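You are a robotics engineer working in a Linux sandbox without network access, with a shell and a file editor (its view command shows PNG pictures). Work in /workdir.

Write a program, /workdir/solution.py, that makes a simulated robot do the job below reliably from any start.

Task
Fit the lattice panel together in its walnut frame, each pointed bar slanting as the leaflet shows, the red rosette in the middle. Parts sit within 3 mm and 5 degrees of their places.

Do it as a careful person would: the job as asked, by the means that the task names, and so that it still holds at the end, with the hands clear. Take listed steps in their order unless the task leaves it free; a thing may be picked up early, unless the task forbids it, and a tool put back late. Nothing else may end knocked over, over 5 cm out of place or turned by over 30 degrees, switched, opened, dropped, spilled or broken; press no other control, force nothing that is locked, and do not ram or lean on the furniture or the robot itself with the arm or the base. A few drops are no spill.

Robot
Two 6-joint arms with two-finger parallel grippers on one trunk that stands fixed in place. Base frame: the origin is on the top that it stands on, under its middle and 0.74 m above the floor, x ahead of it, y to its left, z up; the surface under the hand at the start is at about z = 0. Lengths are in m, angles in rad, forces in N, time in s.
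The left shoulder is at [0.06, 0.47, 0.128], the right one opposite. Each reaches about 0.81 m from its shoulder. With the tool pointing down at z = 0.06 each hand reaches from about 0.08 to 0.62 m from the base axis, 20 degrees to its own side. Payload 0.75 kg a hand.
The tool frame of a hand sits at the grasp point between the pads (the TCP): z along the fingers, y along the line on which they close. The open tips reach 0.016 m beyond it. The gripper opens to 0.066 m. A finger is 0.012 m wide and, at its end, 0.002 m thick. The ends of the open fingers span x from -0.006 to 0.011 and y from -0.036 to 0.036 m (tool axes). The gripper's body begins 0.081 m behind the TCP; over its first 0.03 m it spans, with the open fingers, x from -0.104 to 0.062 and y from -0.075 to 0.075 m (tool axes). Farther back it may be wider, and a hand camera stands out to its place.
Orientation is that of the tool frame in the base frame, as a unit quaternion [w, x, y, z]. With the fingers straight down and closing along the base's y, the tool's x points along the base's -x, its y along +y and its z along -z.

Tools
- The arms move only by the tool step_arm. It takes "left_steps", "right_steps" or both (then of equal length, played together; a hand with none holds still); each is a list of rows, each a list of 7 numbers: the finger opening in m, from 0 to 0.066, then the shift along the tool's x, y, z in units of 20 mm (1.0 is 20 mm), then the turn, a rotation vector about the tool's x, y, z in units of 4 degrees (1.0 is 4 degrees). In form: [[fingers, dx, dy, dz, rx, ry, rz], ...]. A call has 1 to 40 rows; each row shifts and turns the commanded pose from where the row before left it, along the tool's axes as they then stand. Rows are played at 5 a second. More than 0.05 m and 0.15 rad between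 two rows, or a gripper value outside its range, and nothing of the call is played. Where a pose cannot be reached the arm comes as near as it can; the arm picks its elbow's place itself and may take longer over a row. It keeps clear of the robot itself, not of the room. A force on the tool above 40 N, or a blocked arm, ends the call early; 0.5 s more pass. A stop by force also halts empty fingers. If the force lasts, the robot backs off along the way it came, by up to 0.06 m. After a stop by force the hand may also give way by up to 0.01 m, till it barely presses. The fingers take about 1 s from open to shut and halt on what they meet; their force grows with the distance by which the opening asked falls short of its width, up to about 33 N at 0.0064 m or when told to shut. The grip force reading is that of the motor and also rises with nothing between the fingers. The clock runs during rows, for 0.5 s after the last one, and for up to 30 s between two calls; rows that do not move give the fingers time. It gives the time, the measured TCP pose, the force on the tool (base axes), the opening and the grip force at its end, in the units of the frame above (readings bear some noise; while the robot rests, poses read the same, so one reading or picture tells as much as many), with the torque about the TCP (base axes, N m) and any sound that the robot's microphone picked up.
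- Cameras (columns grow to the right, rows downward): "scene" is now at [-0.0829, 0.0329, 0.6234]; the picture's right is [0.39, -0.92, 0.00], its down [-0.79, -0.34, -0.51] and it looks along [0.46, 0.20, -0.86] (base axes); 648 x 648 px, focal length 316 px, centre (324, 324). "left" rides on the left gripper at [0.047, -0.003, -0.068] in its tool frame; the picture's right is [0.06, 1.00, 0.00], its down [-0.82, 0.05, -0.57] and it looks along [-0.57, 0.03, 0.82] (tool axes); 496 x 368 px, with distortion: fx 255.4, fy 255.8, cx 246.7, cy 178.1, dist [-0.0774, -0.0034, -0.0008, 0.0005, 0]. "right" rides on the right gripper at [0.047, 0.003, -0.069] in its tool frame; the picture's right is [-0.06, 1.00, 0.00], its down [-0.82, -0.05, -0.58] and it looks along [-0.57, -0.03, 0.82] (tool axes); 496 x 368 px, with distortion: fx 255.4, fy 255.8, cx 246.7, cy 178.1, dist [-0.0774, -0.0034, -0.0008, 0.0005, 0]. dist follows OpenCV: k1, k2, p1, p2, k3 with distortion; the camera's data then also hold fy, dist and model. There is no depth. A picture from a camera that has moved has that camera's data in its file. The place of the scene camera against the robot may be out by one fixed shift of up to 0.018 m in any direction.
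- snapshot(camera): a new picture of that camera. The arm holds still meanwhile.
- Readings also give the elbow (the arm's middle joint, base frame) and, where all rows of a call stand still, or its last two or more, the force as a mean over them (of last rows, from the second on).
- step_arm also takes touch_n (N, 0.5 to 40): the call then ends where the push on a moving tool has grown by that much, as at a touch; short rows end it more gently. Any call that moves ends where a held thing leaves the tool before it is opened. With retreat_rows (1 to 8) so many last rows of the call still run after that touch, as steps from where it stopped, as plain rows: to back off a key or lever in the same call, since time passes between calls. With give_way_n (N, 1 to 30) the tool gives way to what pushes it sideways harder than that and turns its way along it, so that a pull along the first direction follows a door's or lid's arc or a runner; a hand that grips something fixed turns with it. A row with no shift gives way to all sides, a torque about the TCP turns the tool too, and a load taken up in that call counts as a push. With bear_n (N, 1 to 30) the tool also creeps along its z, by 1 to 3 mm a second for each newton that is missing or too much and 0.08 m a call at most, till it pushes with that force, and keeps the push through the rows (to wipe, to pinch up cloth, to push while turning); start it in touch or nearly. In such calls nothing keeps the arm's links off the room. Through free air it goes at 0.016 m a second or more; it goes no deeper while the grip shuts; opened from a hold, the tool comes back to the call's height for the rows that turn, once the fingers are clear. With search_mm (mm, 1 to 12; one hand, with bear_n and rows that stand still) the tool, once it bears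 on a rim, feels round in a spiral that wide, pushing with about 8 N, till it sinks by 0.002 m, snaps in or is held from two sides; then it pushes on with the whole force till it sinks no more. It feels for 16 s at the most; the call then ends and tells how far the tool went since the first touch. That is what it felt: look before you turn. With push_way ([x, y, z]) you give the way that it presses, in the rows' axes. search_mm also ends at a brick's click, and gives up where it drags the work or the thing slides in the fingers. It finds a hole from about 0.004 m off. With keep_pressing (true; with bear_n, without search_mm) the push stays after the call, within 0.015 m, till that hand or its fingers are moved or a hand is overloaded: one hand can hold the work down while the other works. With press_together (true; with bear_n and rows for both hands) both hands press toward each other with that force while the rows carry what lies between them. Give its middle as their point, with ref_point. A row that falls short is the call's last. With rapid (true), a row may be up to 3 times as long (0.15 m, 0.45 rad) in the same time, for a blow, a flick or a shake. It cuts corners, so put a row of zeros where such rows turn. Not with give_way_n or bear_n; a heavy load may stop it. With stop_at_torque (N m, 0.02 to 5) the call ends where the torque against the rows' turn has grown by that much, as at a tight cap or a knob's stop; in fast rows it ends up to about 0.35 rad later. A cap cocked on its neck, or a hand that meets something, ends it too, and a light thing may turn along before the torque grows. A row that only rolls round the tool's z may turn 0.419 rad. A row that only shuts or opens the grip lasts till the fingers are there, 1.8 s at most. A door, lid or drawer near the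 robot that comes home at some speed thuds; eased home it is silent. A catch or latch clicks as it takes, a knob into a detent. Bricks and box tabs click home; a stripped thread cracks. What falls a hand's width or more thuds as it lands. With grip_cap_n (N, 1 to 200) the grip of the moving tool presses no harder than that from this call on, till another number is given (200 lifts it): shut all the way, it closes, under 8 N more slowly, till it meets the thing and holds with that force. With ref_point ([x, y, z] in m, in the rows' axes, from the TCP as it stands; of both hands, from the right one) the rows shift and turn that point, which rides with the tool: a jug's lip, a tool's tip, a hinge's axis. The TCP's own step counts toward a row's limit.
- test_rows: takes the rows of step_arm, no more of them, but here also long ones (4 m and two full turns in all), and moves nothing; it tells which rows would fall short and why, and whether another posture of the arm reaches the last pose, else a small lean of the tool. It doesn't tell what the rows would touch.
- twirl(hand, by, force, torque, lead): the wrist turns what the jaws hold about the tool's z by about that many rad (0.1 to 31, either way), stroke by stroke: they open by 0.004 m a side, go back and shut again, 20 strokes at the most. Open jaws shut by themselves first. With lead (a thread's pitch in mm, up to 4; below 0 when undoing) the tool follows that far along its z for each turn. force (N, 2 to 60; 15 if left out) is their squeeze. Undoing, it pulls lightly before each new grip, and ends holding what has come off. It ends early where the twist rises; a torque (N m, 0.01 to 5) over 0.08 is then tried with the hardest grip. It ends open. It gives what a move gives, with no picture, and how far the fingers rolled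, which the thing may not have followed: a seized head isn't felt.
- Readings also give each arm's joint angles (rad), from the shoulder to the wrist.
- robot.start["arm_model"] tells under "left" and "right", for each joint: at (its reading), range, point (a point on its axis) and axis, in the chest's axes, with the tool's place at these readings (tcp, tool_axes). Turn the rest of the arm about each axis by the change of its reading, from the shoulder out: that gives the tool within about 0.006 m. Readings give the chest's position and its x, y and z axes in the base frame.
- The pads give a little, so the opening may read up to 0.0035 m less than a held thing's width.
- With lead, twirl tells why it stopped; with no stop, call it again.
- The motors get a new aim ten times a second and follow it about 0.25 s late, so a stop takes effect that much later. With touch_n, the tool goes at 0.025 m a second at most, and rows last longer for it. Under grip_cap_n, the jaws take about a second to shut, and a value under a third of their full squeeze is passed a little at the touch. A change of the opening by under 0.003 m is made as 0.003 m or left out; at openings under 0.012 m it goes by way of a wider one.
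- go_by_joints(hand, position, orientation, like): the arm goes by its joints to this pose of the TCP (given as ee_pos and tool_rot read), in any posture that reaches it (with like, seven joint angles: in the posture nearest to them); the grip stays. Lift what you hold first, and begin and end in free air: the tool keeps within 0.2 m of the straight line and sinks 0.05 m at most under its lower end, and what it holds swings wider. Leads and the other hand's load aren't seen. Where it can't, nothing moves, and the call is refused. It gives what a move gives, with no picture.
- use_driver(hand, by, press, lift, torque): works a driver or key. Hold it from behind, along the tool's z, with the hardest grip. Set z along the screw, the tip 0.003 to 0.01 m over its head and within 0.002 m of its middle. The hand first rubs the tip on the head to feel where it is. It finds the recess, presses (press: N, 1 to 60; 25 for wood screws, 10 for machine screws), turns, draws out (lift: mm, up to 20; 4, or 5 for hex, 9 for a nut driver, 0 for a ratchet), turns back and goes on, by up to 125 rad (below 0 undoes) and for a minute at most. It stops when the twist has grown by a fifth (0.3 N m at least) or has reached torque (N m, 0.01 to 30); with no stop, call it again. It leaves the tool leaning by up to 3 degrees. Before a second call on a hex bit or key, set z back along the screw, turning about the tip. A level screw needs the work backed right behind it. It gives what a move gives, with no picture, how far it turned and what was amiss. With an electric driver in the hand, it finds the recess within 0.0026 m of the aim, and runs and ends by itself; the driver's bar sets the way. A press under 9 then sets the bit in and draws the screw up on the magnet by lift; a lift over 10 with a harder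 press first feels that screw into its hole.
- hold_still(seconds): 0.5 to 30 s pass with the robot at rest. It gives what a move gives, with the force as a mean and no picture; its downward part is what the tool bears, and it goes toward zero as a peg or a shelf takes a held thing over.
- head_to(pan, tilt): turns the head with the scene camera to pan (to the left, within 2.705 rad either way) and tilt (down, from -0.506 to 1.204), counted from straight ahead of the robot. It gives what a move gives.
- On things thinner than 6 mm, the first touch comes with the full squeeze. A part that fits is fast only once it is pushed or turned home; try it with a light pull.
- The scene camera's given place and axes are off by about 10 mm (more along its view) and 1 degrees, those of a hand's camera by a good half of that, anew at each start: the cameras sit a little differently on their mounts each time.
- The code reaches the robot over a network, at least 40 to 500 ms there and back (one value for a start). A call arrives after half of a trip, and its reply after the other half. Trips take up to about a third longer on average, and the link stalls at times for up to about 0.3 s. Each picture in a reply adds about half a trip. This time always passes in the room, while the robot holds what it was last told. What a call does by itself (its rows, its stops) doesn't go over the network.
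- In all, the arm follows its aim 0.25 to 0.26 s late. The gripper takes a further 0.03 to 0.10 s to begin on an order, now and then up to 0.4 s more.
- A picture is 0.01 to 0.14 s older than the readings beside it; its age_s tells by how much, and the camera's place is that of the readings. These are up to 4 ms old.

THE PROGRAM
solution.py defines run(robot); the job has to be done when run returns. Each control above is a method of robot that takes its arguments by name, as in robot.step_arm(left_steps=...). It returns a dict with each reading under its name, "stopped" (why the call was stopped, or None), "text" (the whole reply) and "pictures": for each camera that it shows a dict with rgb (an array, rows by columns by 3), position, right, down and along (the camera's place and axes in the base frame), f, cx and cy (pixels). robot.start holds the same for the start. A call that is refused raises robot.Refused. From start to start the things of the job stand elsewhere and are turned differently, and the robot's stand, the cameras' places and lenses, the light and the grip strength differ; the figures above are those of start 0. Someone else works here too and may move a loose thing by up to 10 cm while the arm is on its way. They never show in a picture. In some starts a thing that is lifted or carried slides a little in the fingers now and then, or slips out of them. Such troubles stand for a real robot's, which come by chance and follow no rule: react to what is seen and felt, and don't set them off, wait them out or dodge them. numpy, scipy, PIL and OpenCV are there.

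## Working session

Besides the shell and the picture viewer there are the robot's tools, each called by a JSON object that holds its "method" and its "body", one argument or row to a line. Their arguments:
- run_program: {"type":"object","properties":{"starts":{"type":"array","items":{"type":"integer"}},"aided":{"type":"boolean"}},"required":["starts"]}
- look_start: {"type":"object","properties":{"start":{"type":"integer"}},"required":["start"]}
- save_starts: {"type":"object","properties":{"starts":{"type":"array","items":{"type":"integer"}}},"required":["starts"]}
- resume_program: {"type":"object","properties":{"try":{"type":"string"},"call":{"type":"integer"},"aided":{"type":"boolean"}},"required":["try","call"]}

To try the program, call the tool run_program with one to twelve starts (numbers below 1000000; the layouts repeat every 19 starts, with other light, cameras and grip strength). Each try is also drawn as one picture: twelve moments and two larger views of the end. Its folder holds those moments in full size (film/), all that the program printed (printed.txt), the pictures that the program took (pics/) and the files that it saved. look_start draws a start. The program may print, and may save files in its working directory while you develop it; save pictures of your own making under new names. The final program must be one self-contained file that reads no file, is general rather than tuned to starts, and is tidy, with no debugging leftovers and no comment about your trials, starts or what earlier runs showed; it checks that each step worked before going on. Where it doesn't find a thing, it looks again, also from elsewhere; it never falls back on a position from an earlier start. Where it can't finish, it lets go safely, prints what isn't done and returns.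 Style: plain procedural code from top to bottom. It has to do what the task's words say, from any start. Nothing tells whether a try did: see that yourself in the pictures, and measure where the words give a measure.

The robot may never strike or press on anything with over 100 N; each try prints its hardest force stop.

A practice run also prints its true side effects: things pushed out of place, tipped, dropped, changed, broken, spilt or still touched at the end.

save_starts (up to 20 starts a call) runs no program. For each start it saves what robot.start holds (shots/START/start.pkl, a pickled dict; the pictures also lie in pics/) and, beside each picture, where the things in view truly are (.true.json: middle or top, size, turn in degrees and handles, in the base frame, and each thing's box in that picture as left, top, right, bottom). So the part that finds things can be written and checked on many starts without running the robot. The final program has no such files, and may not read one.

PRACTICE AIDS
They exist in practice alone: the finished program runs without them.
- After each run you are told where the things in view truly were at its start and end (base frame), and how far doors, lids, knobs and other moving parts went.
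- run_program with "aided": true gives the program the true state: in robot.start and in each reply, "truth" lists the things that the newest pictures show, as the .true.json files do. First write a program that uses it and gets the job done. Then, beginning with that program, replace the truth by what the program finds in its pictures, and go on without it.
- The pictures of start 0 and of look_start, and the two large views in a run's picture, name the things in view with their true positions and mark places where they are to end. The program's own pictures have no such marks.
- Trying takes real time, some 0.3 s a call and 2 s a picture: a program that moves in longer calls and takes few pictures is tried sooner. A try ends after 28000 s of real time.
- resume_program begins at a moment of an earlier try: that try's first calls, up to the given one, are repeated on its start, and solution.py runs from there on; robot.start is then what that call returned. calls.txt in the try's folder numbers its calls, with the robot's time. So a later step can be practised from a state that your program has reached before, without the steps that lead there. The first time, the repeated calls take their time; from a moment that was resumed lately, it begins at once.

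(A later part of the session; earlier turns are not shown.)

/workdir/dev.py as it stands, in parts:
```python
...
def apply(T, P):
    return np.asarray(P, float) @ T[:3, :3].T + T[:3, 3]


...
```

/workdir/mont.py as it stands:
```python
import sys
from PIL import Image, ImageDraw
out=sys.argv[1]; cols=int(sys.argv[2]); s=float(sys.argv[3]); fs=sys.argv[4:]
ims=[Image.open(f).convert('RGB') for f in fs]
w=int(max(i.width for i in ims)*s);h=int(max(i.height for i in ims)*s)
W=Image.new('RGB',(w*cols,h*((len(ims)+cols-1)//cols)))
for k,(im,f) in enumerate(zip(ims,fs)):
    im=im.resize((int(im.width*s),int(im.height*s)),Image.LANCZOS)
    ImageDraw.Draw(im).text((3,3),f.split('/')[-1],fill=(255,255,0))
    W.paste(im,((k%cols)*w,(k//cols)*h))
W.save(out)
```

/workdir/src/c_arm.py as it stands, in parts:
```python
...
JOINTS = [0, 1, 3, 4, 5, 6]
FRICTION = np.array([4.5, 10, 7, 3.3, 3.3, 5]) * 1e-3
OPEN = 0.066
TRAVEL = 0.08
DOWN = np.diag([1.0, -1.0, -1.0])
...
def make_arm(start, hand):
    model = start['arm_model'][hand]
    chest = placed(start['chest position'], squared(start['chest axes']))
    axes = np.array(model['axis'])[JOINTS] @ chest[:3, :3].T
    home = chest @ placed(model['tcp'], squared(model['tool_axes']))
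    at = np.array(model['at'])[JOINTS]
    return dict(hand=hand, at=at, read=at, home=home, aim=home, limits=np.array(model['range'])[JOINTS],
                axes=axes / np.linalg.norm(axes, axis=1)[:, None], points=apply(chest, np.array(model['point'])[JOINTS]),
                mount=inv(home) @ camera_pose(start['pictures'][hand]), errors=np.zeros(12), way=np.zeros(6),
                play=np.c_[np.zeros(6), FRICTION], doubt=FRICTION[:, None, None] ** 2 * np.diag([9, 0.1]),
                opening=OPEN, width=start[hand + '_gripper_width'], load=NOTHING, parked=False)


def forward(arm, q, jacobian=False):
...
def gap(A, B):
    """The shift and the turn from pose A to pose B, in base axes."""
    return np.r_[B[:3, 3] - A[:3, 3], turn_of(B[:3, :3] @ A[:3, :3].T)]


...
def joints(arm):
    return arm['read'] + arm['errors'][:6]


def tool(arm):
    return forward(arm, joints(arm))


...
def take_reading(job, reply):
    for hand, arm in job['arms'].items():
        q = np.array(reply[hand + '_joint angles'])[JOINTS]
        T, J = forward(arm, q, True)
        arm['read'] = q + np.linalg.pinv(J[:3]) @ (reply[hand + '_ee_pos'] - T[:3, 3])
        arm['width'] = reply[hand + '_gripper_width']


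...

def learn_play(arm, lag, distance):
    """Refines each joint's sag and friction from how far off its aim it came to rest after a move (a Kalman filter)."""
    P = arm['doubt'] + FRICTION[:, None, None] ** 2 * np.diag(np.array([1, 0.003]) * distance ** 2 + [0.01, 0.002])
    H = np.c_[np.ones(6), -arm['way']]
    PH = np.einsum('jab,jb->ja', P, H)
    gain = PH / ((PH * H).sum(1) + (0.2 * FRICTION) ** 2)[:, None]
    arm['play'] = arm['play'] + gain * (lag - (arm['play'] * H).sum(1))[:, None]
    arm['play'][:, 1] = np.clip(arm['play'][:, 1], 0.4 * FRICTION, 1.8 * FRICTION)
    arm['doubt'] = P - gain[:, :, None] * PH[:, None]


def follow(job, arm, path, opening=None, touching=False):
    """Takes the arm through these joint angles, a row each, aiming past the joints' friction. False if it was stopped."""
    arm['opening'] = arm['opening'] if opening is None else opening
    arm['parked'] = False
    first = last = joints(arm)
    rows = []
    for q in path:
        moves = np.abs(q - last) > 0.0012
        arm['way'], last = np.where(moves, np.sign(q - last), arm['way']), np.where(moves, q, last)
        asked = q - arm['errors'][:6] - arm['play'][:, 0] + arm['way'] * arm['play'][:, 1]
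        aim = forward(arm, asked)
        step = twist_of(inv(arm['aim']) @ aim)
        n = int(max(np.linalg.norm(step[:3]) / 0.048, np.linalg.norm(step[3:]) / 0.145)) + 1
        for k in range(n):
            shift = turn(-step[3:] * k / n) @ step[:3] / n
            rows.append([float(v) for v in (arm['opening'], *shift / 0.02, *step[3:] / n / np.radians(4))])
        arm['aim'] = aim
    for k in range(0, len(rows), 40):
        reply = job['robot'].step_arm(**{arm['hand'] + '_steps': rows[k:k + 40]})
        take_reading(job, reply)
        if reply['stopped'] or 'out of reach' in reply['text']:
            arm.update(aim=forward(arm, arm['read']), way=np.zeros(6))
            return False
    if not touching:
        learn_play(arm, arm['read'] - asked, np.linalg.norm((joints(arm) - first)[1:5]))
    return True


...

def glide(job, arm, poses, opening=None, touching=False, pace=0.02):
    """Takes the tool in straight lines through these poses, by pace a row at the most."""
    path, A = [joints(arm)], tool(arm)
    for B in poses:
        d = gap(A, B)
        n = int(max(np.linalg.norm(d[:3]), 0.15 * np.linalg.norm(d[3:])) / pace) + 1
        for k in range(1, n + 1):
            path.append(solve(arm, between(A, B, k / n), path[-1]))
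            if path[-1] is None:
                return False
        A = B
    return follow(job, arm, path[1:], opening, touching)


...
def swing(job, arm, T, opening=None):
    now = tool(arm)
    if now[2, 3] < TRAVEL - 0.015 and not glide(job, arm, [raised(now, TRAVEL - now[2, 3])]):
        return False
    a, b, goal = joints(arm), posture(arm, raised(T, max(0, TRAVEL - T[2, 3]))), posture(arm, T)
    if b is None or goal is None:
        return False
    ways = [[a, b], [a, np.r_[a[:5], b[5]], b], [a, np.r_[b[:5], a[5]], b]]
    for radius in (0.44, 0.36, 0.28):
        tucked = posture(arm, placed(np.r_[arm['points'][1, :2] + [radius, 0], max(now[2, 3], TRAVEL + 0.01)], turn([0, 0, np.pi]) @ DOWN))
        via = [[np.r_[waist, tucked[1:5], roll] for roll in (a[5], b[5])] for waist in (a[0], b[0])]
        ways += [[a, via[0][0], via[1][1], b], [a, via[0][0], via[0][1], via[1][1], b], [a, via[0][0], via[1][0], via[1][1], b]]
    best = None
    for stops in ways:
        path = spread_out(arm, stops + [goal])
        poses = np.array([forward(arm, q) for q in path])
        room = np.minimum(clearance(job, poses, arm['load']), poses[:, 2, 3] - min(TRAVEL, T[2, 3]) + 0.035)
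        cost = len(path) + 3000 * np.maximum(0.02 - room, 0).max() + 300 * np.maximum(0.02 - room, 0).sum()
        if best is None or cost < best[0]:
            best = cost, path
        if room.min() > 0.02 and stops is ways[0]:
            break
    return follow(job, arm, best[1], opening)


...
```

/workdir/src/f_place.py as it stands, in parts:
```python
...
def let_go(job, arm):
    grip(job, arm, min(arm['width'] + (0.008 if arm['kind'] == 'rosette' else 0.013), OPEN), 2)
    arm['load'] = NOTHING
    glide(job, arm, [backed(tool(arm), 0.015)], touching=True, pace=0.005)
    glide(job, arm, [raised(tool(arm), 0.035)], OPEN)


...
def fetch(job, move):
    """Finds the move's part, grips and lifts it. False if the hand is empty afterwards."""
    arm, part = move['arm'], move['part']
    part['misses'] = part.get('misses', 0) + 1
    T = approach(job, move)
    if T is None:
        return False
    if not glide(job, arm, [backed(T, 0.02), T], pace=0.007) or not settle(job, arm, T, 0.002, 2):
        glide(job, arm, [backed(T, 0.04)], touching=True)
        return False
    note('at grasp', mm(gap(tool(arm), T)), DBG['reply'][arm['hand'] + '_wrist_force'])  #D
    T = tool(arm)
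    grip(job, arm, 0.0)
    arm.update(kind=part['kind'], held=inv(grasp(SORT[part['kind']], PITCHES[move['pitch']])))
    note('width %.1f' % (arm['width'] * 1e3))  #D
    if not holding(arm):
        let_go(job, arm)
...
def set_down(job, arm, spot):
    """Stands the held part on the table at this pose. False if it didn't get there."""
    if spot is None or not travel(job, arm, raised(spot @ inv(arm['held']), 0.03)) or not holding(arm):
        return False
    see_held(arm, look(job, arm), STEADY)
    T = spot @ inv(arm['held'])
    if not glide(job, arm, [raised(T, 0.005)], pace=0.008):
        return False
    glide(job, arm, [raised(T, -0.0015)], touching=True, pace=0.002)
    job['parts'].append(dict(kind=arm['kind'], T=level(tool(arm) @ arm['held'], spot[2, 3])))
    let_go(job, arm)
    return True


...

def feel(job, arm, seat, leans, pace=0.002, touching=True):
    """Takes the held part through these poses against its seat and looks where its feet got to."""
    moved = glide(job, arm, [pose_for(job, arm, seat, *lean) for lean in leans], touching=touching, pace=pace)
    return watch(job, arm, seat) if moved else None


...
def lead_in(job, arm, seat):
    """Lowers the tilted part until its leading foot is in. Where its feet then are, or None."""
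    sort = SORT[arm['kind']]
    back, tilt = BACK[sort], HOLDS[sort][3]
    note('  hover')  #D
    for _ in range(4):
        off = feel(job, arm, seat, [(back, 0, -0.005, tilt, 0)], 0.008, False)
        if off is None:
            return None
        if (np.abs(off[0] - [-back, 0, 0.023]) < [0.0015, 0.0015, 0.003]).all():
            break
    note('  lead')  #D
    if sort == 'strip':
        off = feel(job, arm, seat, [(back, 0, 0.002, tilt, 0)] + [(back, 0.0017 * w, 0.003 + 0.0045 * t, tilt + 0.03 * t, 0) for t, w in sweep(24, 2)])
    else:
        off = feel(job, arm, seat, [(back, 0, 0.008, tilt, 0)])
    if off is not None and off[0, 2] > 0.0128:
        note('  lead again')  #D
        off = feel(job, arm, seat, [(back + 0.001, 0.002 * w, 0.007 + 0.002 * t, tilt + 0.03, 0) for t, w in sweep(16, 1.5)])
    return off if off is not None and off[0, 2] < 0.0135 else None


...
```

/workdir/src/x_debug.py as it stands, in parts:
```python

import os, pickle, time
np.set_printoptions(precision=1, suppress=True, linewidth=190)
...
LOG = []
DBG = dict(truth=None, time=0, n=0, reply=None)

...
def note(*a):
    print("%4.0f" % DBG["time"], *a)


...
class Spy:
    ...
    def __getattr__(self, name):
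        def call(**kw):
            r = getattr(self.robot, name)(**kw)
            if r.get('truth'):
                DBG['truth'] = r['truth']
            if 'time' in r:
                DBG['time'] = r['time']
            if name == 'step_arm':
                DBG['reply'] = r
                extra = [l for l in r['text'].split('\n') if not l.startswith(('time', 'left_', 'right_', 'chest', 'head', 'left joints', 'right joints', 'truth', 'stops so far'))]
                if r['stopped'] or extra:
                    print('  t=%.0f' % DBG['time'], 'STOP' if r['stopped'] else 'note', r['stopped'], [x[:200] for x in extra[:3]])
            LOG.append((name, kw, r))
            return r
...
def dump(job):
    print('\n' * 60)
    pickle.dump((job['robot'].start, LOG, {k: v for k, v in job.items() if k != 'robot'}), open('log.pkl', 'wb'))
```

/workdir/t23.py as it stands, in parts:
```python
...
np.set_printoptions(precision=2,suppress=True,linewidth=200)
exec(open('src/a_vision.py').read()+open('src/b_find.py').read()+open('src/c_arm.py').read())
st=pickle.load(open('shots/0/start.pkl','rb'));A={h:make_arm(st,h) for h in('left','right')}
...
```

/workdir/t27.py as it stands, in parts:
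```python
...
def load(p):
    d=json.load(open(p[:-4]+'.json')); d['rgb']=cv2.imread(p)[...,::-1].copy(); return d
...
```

View /workdir/v/tau.png

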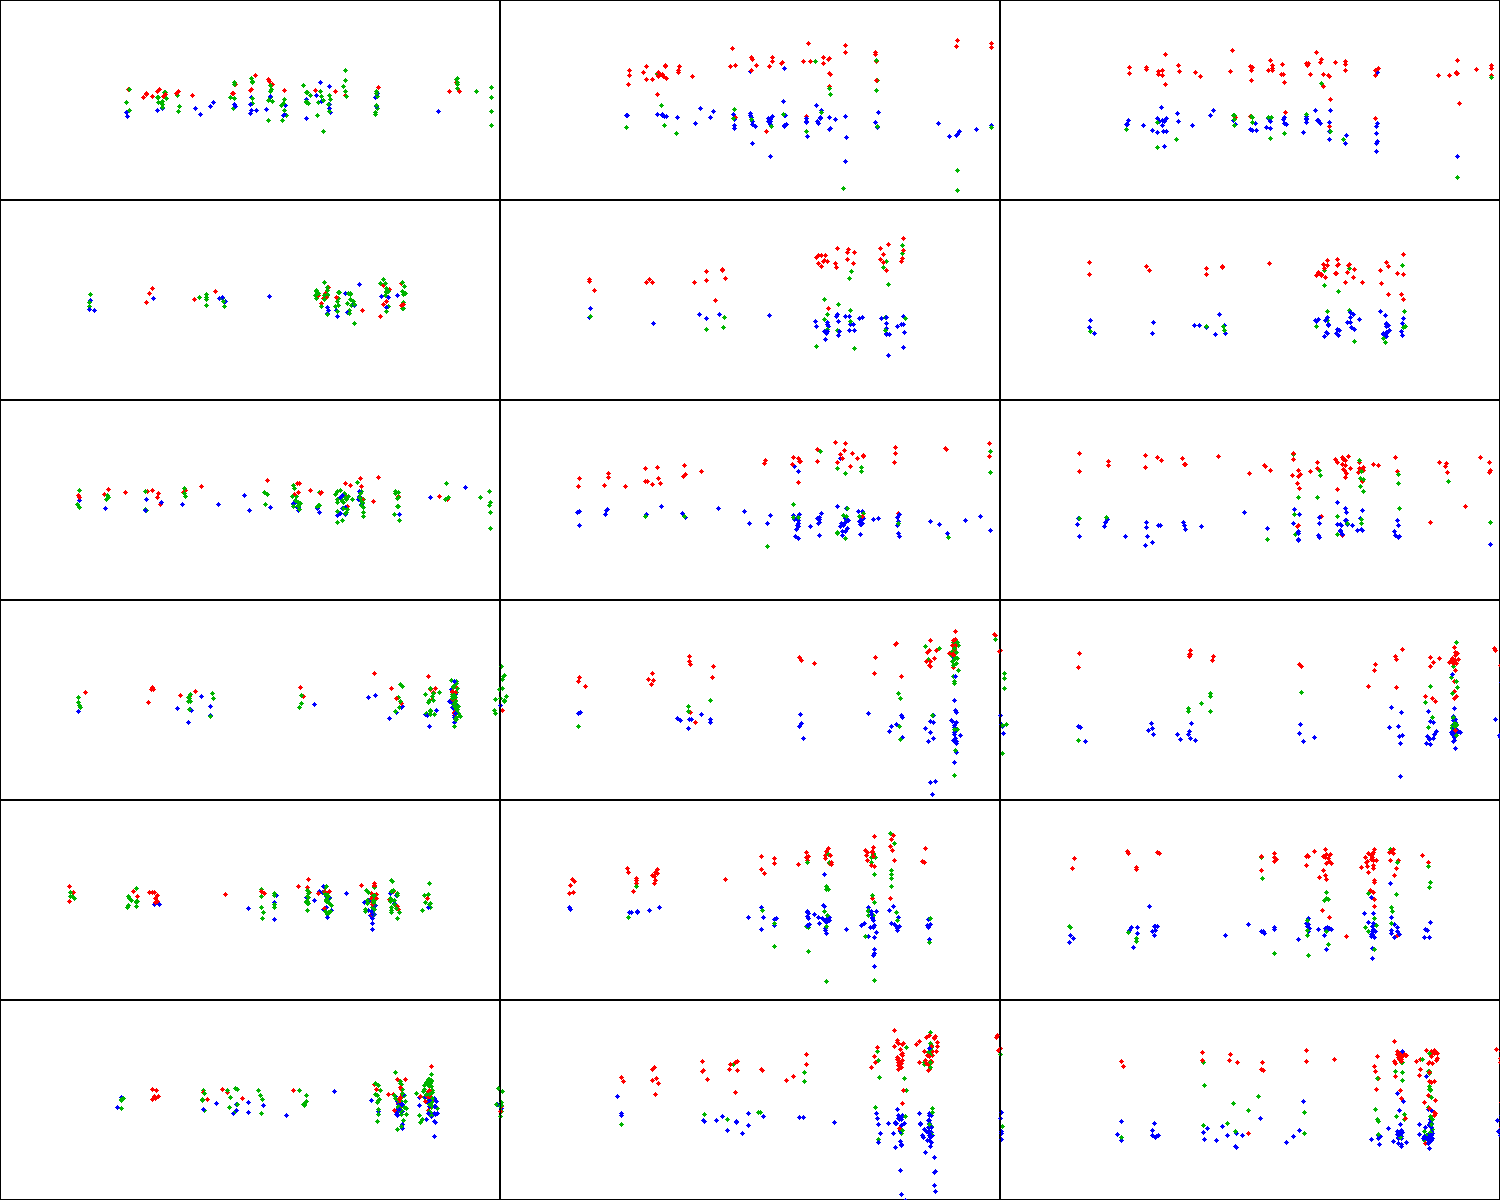

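```bash
cd /workdir; cat > t33.py <<'EOF'
import pickle, numpy as np, glob, cv2
np.set_printoptions(precision=2, suppress=True, linewidth=220)
files = sorted(glob.glob('data/rows_014*.pkl'))
data = []
for f in files:
    m = pickle.load(open(f, 'rb'))
    for hand in ('left', 'right'):
        ms = [x for x in m if x['hand'] == hand]
        if len(ms) >= 40: data.append((f[-7:-4] + hand[0], ms))
ALL = {}
for name, ms in data:
    line = name
    sh = np.array([0.06, 0.47 if name[-1] == 'l' else -0.47])
    for j in (1, 2):
        for s in (-1, 1):
            R, Y = [], []
            for x in ms:
                tau = x['J'].T @ np.r_[x['force'], np.cross(-0.2 * x['T'][:3, 2], x['force'])]
                p = np.vstack([x['q0'], x['path']])[:, j]
                if (x['read'][j] - x['before'][j]) * s < 0.01 or (p[-1] - p[-2]) * s < 0.002: continue
                if x['T'][2, 3] < 0.035 and x['opening'] == 0 and (x['J'] @ (x['read'] - x['before']))[2] < 0: continue
                R.append(np.linalg.norm((x['T'][:3, 3] - 0.2 * x['T'][:3, 2])[:2] - sh)); Y.append(-s * tau[j])
            R, Y = np.array(R), np.array(Y)
            A = np.c_[np.ones(len(R)), R - 0.4]
            c = np.linalg.lstsq(A, Y, rcond=None)[0]
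            line += ' | %.2f %.2f sd %.2f' % (*c, (Y - A @ c).std())
            ALL.setdefault((j, s), []).append(c)
    print(line)
for k, v in ALL.items(): print(k, np.mean(v, 0), np.std(v, 0))
# the other joints: half the jump in lag between moves of opposite direction
for j in (0, 3, 4, 5):
    out = []
    for name, ms in data:
        d = []
        for a, b in zip(ms, ms[1:]):
            def way(x):
                p = np.vstack([x['q0'], x['path']])[:, j]; dr = x['read'][j] - x['before'][j]
                return np.sign(dr) if abs(dr) > 0.002 and (np.diff(p) * np.sign(dr) > -0.001).all() else 0
            if way(a) * way(b) < 0 and np.linalg.norm(a['read'] - b['read']) < 0.25:
                d.append(-way(b) * ((b['read'] - b['path'][-1]) - (a['read'] - a['path'][-1]))[j] / 2 * 1e3)
        out.append(np.median(d))
    print(j, np.array(out).round(1), np.median(out))
EOF
python3 t33.py
```

```text
100l | 1.61 3.76 sd 0.21 | 0.93 3.08 sd 0.31 | 0.88 -0.44 sd 0.21 | 0.68 0.87 sd 0.17
100r | 1.54 4.14 sd 0.26 | 0.89 1.90 sd 0.18 | 0.84 -0.52 sd 0.29 | 0.70 -0.23 sd 0.16
101l | 1.61 3.60 sd 0.23 | 0.94 2.45 sd 0.24 | 0.95 -0.74 sd 0.22 | 0.76 -0.01 sd 0.19
101r | 1.67 3.68 sd 0.29 | 1.19 3.51 sd 0.81 | 1.05 -1.49 sd 0.52 | 0.84 -1.09 sd 0.30
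102l | 1.62 3.86 sd 0.18 | 0.90 2.80 sd 0.16 | 1.17 -0.29 sd 0.13 | 0.91 0.01 sd 0.17
103l | 1.66 4.12 sd 0.19 | 0.89 2.33 sd 0.22 | 1.20 -0.00 sd 0.16 | 0.75 -0.43 sd 0.18
104l | 1.64 3.09 sd 0.29 | 0.83 2.00 sd 0.26 | 1.08 -0.60 sd 0.19 | 0.73 -0.45 sd 0.19
104r | 1.65 3.76 sd 0.19 | 1.02 2.64 sd 0.42 | 1.03 -0.61 sd 0.26 | 0.78 -0.22 sd 0.19
106l | 1.51 3.88 sd 0.24 | 0.87 2.48 sd 0.20 | 1.12 -0.19 sd 0.20 | 0.88 0.47 sd 0.16
106r | 1.67 3.80 sd 0.27 | 0.98 2.47 sd 0.20 | 1.02 -0.20 sd 0.27 | 0.76 0.28 sd 0.26
108l | 1.58 4.05 sd 0.22 | 0.88 1.11 sd 0.25 | 1.12 -0.01 sd 0.24 | 0.91 -0.71 sd 0.25
108r | 1.64 3.94 sd 0.23 | 0.98 2.91 sd 0.58 | 0.96 -0.44 sd 0.36 | 0.70 -0.36 sd 0.20
109l | 1.52 3.67 sd 0.23 | 1.10 3.52 sd 0.75 | 1.13 -0.57 sd 0.29 | 0.91 0.28 sd 0.16
109r | 1.62 3.94 sd 0.26 | 0.93 1.57 sd 0.22 | 1.10 -0.12 sd 0.16 | 0.83 -0.42 sd 0.28
110l | 1.55 3.37 sd 0.18 | 0.82 1.77 sd 0.25 | 1.01 -0.43 sd 0.16 | 0.70 -0.43 sd 0.18
110r | 1.58 3.82 sd 0.25 | 0.93 1.55 sd 0.26 | 0.93 -0.41 sd 0.19 | 0.60 -1.31 sd 0.27
111l | 1.56 3.68 sd 0.35 | 0.87 2.72 sd 0.22 | 1.14 0.06 sd 0.21 | 0.81 -0.82 sd 0.17
111r | 1.56 4.36 sd 0.29 | 1.00 3.39 sd 0.75 | 1.00 -1.49 sd 0.61 | 0.92 -0.90 sd 0.25
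(1, -1) [1.6  3.81] [0.05 0.28]
(1, 1) [0.94 2.46] [0.09 0.68]
(2, -1) [ 1.04 -0.47] [0.1  0.42]
(2, 1) [ 0.79 -0.3 ] [0.09 0.54]
0 [4.  2.8 3.3 4.9 3.6 6.4 2.8 4.7 2.4 5.8 3.4 3.6 4.6 3.8 4.5 3.8 4.  4.9] 3.890616493394953
3 [ 0.6  3.2  0.4  1.1  2.4  3.2  0.6  1.2  2.8  3.   0.3  0.4  2.1  0.6  2.5 -0.5  3.   1.8] 1.4761116891633093
4 [ 1.2  0.4 -0.5  0.8  2.8  0.6  2.2  1.7  0.9 -0.   3.7  0.9  0.9  0.4  1.   0.6  1.1  1.2] 0.8992815726570347
5 [4.  5.1 2.9 3.9 4.1 6.2 2.5 3.4 4.9 4.7 3.6 2.6 5.2 4.1 4.8 3.3 4.8 4.4] 4.118334909454971
```

```bash
cd /workdir; cat > t34.py <<'EOF'
import pickle, numpy as np, glob
np.set_printoptions(precision=2, suppress=True, linewidth=220)
files = sorted(glob.glob('data/rows_014*.pkl'))
data = []
for f in files:
    m = pickle.load(open(f, 'rb'))
    for hand in ('left', 'right'):
        ms = [x for x in m if x['hand'] == hand]
        if len(ms) >= 40: data.append((f[-7:-4] + hand[0], ms))
def run(GIVE=0.0077, grow=0.03, q0=0.001, noise=0.003, w=(0.004, 0.002, 0.0015, 0.004), learn_touch=False, verbose=False):
    E = []
    for name, ms in data:
        sh = np.array([0.06, 0.47 if name[-1] == 'l' else -0.47])
        sag, P, way = np.zeros(6), 1e-3, np.zeros(6)
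        for x in ms:
            r = np.linalg.norm((x['T'][:3, 3] - 0.2 * x['T'][:3, 2])[:2] - sh)
            fp = np.array([w[0], GIVE * 2.3 * r, GIVE * 0.79, *w[1:]]); fn = np.array([w[0], GIVE * 4 * r, GIVE * 1.04, *w[1:]])
            q = x['before'].copy()
            for u in x['path']:
                q = np.clip(q, u + sag - fp, u + sag + fn)
            d = np.diff(np.vstack([x['q0'], x['path']]), axis=0)
            for row in d: way = np.where(np.abs(row) > 0.002, np.sign(row), way)
            touch = x['T'][2, 3] < 0.04 and x['opening'] == 0 and (x['J'] @ (x['read'] - x['before']))[2] < 0.003
            dist = np.linalg.norm((x['read'] - x['before'])[1:5])
            if not touch and dist < 0.25 and np.linalg.norm(x['read'] - x['before']) < 0.3:
                E.append(np.r_[(x['J'] @ (x['read'] - q))[:3] * 1e3, r, dist])
            P += q0 ** 2 + (grow * dist) ** 2
            if not touch or learn_touch:
                tau = x['J'].T @ np.r_[x['force'], np.cross(-0.2 * x['T'][:3, 2], x['force'])]
                strain = np.where(way > 0, fp, -fn)
                strain[1:3] = -GIVE * tau[1:3]
                g = P / (P + noise ** 2)
                sag += g * (x['read'] - x['path'][-1] + strain - sag); P *= 1 - g
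    E = np.array(E)
    far = E[:, 3] > 0.5
    return len(E), 'rms', np.sqrt((E[:, :3] ** 2).mean(0)), 'far', np.sqrt((E[far, :3] ** 2).mean(0)), 'p95', np.percentile(np.abs(E[:, :3]), 95, axis=0), 'mean', E[:, :3].mean(0)
print(*run())
for k, vs in dict(GIVE=(0.007, 0.0085, 0.009), grow=(0.01, 0.02, 0.06), q0=(0.0005, 0.002), noise=(0.002, 0.005), w=((0.003, 0.002, 0.0015, 0.004), (0.005, 0.002, 0.0015, 0.004), (0.004, 0.001, 0.001, 0.004), (0.004, 0.003, 0.003, 0.004)), learn_touch=(True,)).items():
    for v in vs: print(k, v, *run(**{k: v}))
EOF
python3 t34.py
```

```text
1495 rms [1.08 1.   1.81] far [1.26 1.08 2.27] p95 [2.16 2.05 3.58] mean [ 0.05  0.04 -0.33]
GIVE 0.007 1495 rms [1.11 1.04 2.07] far [1.28 1.1  2.53] p95 [2.26 2.17 4.03] mean [-0.01  0.06 -0.55]
GIVE 0.0085 1495 rms [1.06 0.99 1.73] far [1.26 1.09 2.28] p95 [2.13 2.02 3.51] mean [ 0.11  0.03 -0.09]
GIVE 0.009 1495 rms [1.07 1.01 1.79] far [1.26 1.11 2.41] p95 [2.13 2.03 3.59] mean [0.15 0.02 0.06]
grow 0.01 1495 rms [1.04 0.97 1.7 ] far [1.22 1.01 2.08] p95 [2.1  1.93 3.39] mean [ 0.07  0.04 -0.33]
grow 0.02 1495 rms [1.06 0.99 1.77] far [1.25 1.05 2.2 ] p95 [2.13 2.02 3.5 ] mean [ 0.06  0.05 -0.33]
grow 0.06 1495 rms [1.11 1.03 1.88] far [1.3  1.12 2.38] p95 [2.21 2.1  3.66] mean [ 0.03  0.03 -0.31]
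q0 0.0005 1495 rms [1.07 1.   1.8 ] far [1.25 1.08 2.26] p95 [2.16 2.04 3.55] mean [ 0.05  0.05 -0.33]
q0 0.002 1495 rms [1.09 1.01 1.84] far [1.3  1.09 2.32] p95 [2.2  2.07 3.59] mean [ 0.04  0.04 -0.31]
noise 0.002 1495 rms [1.1  1.02 1.86] far [1.3  1.11 2.36] p95 [2.17 2.07 3.63] mean [ 0.03  0.04 -0.31]
noise 0.005 1495 rms [1.06 0.98 1.74] far [1.23 1.04 2.16] p95 [2.1  1.98 3.46] mean [ 0.06  0.05 -0.34]
w (0.003, 0.002, 0.0015, 0.004) 1495 rms [1.17 1.04 1.81] far [1.4  1.1  2.27] p95 [2.42 2.08 3.58] mean [ 0.03  0.05 -0.33]
w (0.005, 0.002, 0.0015, 0.004) 1495 rms [1.09 1.02 1.81] far [1.27 1.11 2.27] p95 [2.19 2.04 3.58] mean [ 0.07  0.05 -0.33]
w (0.004, 0.001, 0.001, 0.004) 1495 rms [1.06 0.99 1.8 ] far [1.25 1.07 2.27] p95 [2.13 1.98 3.56] mean [ 0.07  0.04 -0.32]
w (0.004, 0.003, 0.003, 0.004) 1495 rms [1.14 1.09 1.83] far [1.32 1.16 2.3 ] p95 [2.36 2.2  3.58] mean [-0.03  0.06 -0.34]
learn_touch True 1495 rms [1.05 0.99 1.67] far [1.24 1.08 2.11] p95 [2.1  1.93 3.51] mean [ 0.1   0.05 -0.12]
```

```bash
cd /workdir; cp -r src old/src014; python3 - <<'EOF'
import re
p='src/c_arm.py'; s=open(p).read()
s=s.replace("""FRICTION = np.array([4.5, 10, 7, 3.3, 3.3, 5]) * 1e-3
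""","""# how far the shoulder and the elbow give per N m, and how far the other joints trail their aim
GIVE = 0.0083
DRAG = np.array([0.004, 0, 0, 0.0015, 0.001, 0.004])
""")
s=s.replace("""errors=np.zeros(12), way=np.zeros(6),
                play=np.c_[np.zeros(6), FRICTION], doubt=FRICTION[:, None, None] ** 2 * np.diag([9, 0.1]),
""","""errors=np.zeros(12), way=np.zeros(6), sag=np.zeros(6), doubt=1e-3,
""")
s=s.replace("""        arm['width'] = reply[hand + '_gripper_width']
""","""        arm['width'], force = reply[hand + '_gripper_width'], reply[hand + '_wrist_force']
        arm['torque'] = J.T @ np.r_[force, np.cross(-0.2 * T[:3, 2], force)]
""")
a=s.index("def learn_play"); b=s.index("def follow")
s=s[:a]+'''def trailing(arm, q):
    """How far friction keeps each joint behind its aim, on the way that it is going; the shoulder's grows with its load."""
    reach = np.linalg.norm((apply(forward(arm, q), [0, 0, -0.2]) - arm['points'][1])[:2])
    torque = np.where(arm['way'] > 0, [0, 2.3 * reach, 0.8, 0, 0, 0], [0, 4 * reach, 1.05, 0, 0, 0])
    return arm['way'] * (DRAG + GIVE * torque)


def learn_sag(arm, lag, distance):
    """Refines each joint's sag from how far off its aim it came to rest, less what friction and contact account for (a Kalman filter)."""
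    behind = arm['way'] * DRAG
    behind[1:3] = -GIVE * arm['torque'][1:3]
    doubt = arm['doubt'] + 0.001 ** 2 + (0.015 * distance) ** 2
    gain = doubt / (doubt + 0.004 ** 2)
    arm.update(sag=arm['sag'] + gain * (lag + behind - arm['sag']), doubt=doubt * (1 - gain))


'''+s[b:]
s=s.replace("def follow(job, arm, path, opening=None, touching=False):","def follow(job, arm, path, opening=None):")
s=s.replace("asked = q - arm['errors'][:6] - arm['play'][:, 0] + arm['way'] * arm['play'][:, 1]","asked = q - arm['errors'][:6] - arm['sag'] + trailing(arm, q)")
s=s.replace("""    if not touching:
        learn_play(arm, arm['read'] - asked, np.linalg.norm((joints(arm) - first)[1:5]))
""","""    learn_sag(arm, arm['read'] - asked, np.linalg.norm((joints(arm) - first)[:5]))
    DBG['miss'] = gap(forward(arm, path[-1]), tool(arm))  #D
    DBG['follows'].append(dict(hand=arm['hand'], time=DBG['time'], first=first, path=np.array(path), end=joints(arm), miss=DBG['miss'], sag=arm['sag'], torque=arm['torque'], way=arm['way'], caller=[sys._getframe(i).f_code.co_name for i in (1, 2, 3)]))  #D
""")
s=s.replace("def glide(job, arm, poses, opening=None, touching=False, pace=0.02):","def glide(job, arm, poses, opening=None, pace=0.02):")
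s=s.replace("return follow(job, arm, path[1:], opening, touching)","return follow(job, arm, path[1:], opening)")
s=s.replace("""    return follow(job, arm, best[1], opening)
""","""    path = [a] + best[1]
    return follow(job, arm, path[1:-1] + [goal + (path[-2] - goal) * rest for rest in (0.4, 0.12, 0)], opening)
""")
open(p,'w').write(s)

p='src/x_debug.py'; s=open(p).read()
s=s.replace("import os, pickle, time","import os, pickle, sys, time")
s=s.replace("DBG = dict(truth=None, time=0, n=0, reply=None)","DBG = dict(truth=None, time=0, n=0, reply=None, follows=[], lines=[])")
s=s.replace('''    print("%4.0f" % DBG["time"], *a)
''','''    DBG['lines'].append(' '.join(str(x) for x in ("%4.0f" % DBG["time"], *a)))
    if 'start' in os.getcwd():
        open('notes.txt', 'a').write(DBG['lines'][-1] + '\\n')
    else:
        print(DBG['lines'][-1])
''')
s=s.replace("print('  t=%.0f' % DBG['time'], 'STOP'","note('STOP'")
s=s.replace("""    print('\\n' * 60)
    pickle.dump((job['robot'].start, LOG, {k: v for k, v in job.items() if k != 'robot'}), open('log.pkl', 'wb'))""",
"""    count = lambda w: sum(w in l for l in DBG['lines'])
    print({w: count(w) for w in ('RETRY', 'lead again', ' trail', 'STOP', 'LOST', 'SET DOWN', 'NOT SEEN', 'NO PANEL', 'NOT HELD', 'FRAME MOVED', 'survey', 'PRESS', 'back') if count(w)}, 'cpu %.0f' % time.process_time())
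    pickle.dump((job['robot'].start, LOG, {k: v for k, v in job.items() if k != 'robot'}), open('log.pkl', 'wb'))
    pickle.dump(DBG['follows'], open('follows.pkl', 'wb'))""")
open(p,'w').write(s)
p='src/f_place.py'; s=open(p).read()
s=s.replace(", touching=True, pace",", pace").replace(", touching=True)",")").replace("touching=touching, ","").replace("pace=0.002, touching=True","pace=0.002")
s=s.replace("tilt, 0)], 0.008, False)","tilt, 0)], 0.008)")
open(p,'w').write(s)
EOF
grep -n touching src/*.py | grep -v vis0; grep -h "after" runs/014_start1*/printed.txt | cut -c1-190 | awk 'NR%3==0' | head -50
```

```text
 208   after 0.98/154 0.96/35 0.96/48 0.96/41 drift [1.6 1. ]
 337   after 0.94/69 0.93/21 0.76/12 0.95/31 0.95/18 0.59/33 0.93/17 drift [1.7 2.7]
 450   after 0.94/91 0.98/50 0.98/33 0.92/23 0.96/27 0.94/23 0.93/22 0.93/19 0.84/9 0.98/30 drift [2.  4.2]
 602   after 0.92/99 0.90/20 0.91/41 0.95/41 0.97/26 0.67/22 0.93/16 0.98/31 0.98/13 0.93/17 0.82/7 0.97/22 0.97/19 drift [1.7 0.4]
 168   after 0.98/141 0.99/43 0.99/45 drift [-0.9  5.3]
 295   after 0.99/137 0.94/20 0.89/44 0.90/13 0.90/33 0.52/38 drift [1.2 2.5]
 454   after 0.92/61 0.94/13 0.96/39 0.92/11 0.94/22 0.96/43 0.95/6 0.94/19 0.94/19 drift [ 1.4 -0.6]
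 573   after 0.98/68 0.96/27 0.94/12 0.97/20 0.93/21 0.95/28 0.93/21 0.91/15 0.98/19 0.00/0 0.98/30 0.00/0 drift [-0.7  0.3]
 118   after 0.96/161 0.99/43 drift [0.9 0.7]
 242   after 0.96/135 0.97/42 0.95/33 0.98/33 0.98/40 drift [1.5 1.6]
 214   after 0.97/144 0.94/33 0.95/45 0.95/39 drift [0.1 0.3]
 192   after 0.97/144 0.99/45 0.99/50 drift [4.2 2.3]
 365   after 0.97/115 0.79/14 0.92/44 0.95/22 0.88/26 0.48/36 drift [5.8 7.7]
 495   after 0.94/63 0.92/31 0.90/17 0.84/10 0.50/3 0.58/20 0.95/29 0.91/16 0.00/0 drift [5.8 4.4]
 610   after 0.97/64 0.94/18 0.97/15 0.96/19 0.97/32 0.85/38 0.00/0 0.82/4 0.00/0 0.00/0 0.87/9 0.96/18 drift [3.9 3.8]
 111   after 0.98/159 0.99/49 drift [ 1.1 -0.3]
 238   after 0.95/144 0.94/34 0.97/39 0.98/31 0.97/19 drift [ 0.8 -2.6]
 344   after 0.99/91 0.80/23 0.98/23 0.96/13 0.83/19 0.72/22 0.97/20 0.00/0 drift [ 2.3 -3.2]
 466   after 0.93/101 0.94/33 0.84/27 0.94/29 0.96/17 0.79/23 0.90/27 0.93/15 0.56/0 0.93/21 0.97/16 drift [ 3.2 -4.1]
 618   after 0.98/49 0.81/24 0.61/10 0.96/28 0.81/9 0.71/41 0.93/17 0.93/18 0.91/3 0.91/6 0.98/15 0.00/0 0.88/2 0.00/0 drift [ 2.7 -4.7]
 199   after 0.92/148 0.95/45 0.94/35 0.99/41 drift [0.3 0.1]
 314   after 0.98/68 0.89/26 0.97/16 0.95/20 0.98/33 0.87/39 0.94/26 drift [ 3.4 -0.7]
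 452   after 0.82/65 0.97/19 0.95/38 0.93/20 0.48/4 0.84/44 0.00/0 0.00/0 0.93/17 0.00/0 drift [ 3.1 -0.1]
 590   after 0.88/63 0.87/26 0.99/23 0.86/15 0.00/0 0.86/30 0.93/24 0.00/0 0.98/16 0.00/0 0.94/23 0.00/0 0.00/0 drift [4.8 1.3]
 146   after 0.98/147 0.98/49 0.99/51 drift [0.2 0.1]
 264   after 0.98/119 0.88/12 0.88/45 0.81/9 0.90/33 0.44/28 drift [ 1.4 -2.7]
 374   after 0.97/71 0.94/14 0.00/0 0.97/30 0.92/18 0.85/29 0.98/18 0.00/0 0.00/0 drift [ 2.5 -2.6]
 480   after 0.97/61 0.94/30 0.97/15 0.95/18 0.00/0 0.91/24 0.99/20 0.00/0 0.98/16 0.00/0 0.98/18 0.00/0 drift [4.3 2.6]
 110   after 0.99/164 0.99/49 drift [-0.8 -0.5]
 254   after 0.95/138 0.97/35 0.93/42 0.97/33 0.94/18 drift [-3.2  5. ]
 369   after 0.94/134 0.93/21 0.86/45 0.96/41 0.93/29 0.77/34 0.91/28 0.95/19 drift [-1.8  3.2]
 481   after 0.89/57 0.96/25 0.24/2 0.94/14 0.96/26 0.92/51 0.94/5 0.96/31 0.93/13 0.94/20 0.00/0 drift [-3.5  0.8]
 675   after 0.98/83 0.90/20 0.94/15 0.98/13 0.89/22 0.61/21 0.95/22 0.96/27 0.98/19 0.00/0 0.88/25 0.00/0 0.00/0 0.00/0 drift [-3.3  0. ]
 200   after 0.95/145 0.95/52 0.95/36 0.98/18 drift [ 2.2 -0.6]
 396   after 0.96/65 0.92/22 0.98/18 0.97/18 0.97/35 0.89/44 0.93/16 drift [ 1.5 -1.2]
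 615   after 0.99/66 0.92/12 0.00/0 0.95/25 0.93/16 0.93/28 0.98/20 0.97/10 0.86/2 0.00/0 drift [ 0.3 -0.7]
 894   after 0.99/70 0.91/22 0.00/0 0.98/18 0.93/21 0.73/19 0.87/20 0.94/16 0.99/20 0.99/24 0.00/0 0.00/0 0.00/0 drift [ 0.7 -0.5]
```

```bash
cd /workdir; python3 - <<'EOF'
import json,glob
f=sorted(glob.glob('shots/*/pics/*scene*.true.json'))[0]
d=json.load(open(f))
for t in (d if isinstance(d,list) else d.get('things',d)):
    if 'rosette' in str(t): print(t)
EOF
for s in 109 101; do grep -n "rosette" runs/014_start$s/printed.txt | head -4; ls runs/014_start$s | grep after | sed -n 5p; done; python3 mont.py v/a.png 2 0.7 runs/014_start109/$(ls runs/014_start109 | grep after | sed -n 5p) runs/014_start101/$(ls runs/014_start101 | grep after | sed -n 5p) $(ls runs/014_start102/*locate*.jpg | tail -2)
```

```text
{'name': 'red rosette', 'centre': [0.223, 0.516, 0.013], 'size': [0.055, 0.055, 0.026], 'yaw': -49.0, 'tilt': 0, 'foot_top_z': [0.0, 0.026], 'box': [175, 268, 201, 292]}
16:  64 slants 6 [ 5.3  6.  -4.2 -6.  -0.4 -5.8 -4.3  4.8  4.3] ['strip', 'strip', 'strip', 'strip', 'bar', 'bar', 'bar', 'bar', 'bar', 'bar', 'bar', 'bar', 'rosette']
101: 226 move rosette [371.5 429.5] -> [0. 0.] left pitch 0 cost 0.0 direct 0.0
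102: 231 locate rosette [-0.7  0.6 -1.6  0.   0.   0. ] support 1.00 met 64
103: 233 locate rosette [ 0.   0.1 -0.9  0.   0.   0. ] support 0.94 met 87
d054_after.jpg
16:  72 slants 2 [ 0.9  1.6 -0.8 -1.1 -0.2 -1.6 -0.2  1.1  0.3] ['strip', 'strip', 'strip', 'strip', 'bar', 'bar', 'bar', 'bar', 'bar', 'bar', 'bar', 'bar', 'rosette']
105: 250 move rosette [236.5 453.5] -> [0. 0.] left pitch 0 cost 0.0 direct 0.0
106: 254 locate rosette [ 0.8  1.  -0.9  0.   0.   0. ] support 0.89 met 73
107: 256 locate rosette [ 0.3  0.2 -0.5  0.   0.   0. ] support 0.88 met 82
d057_after.jpg
```

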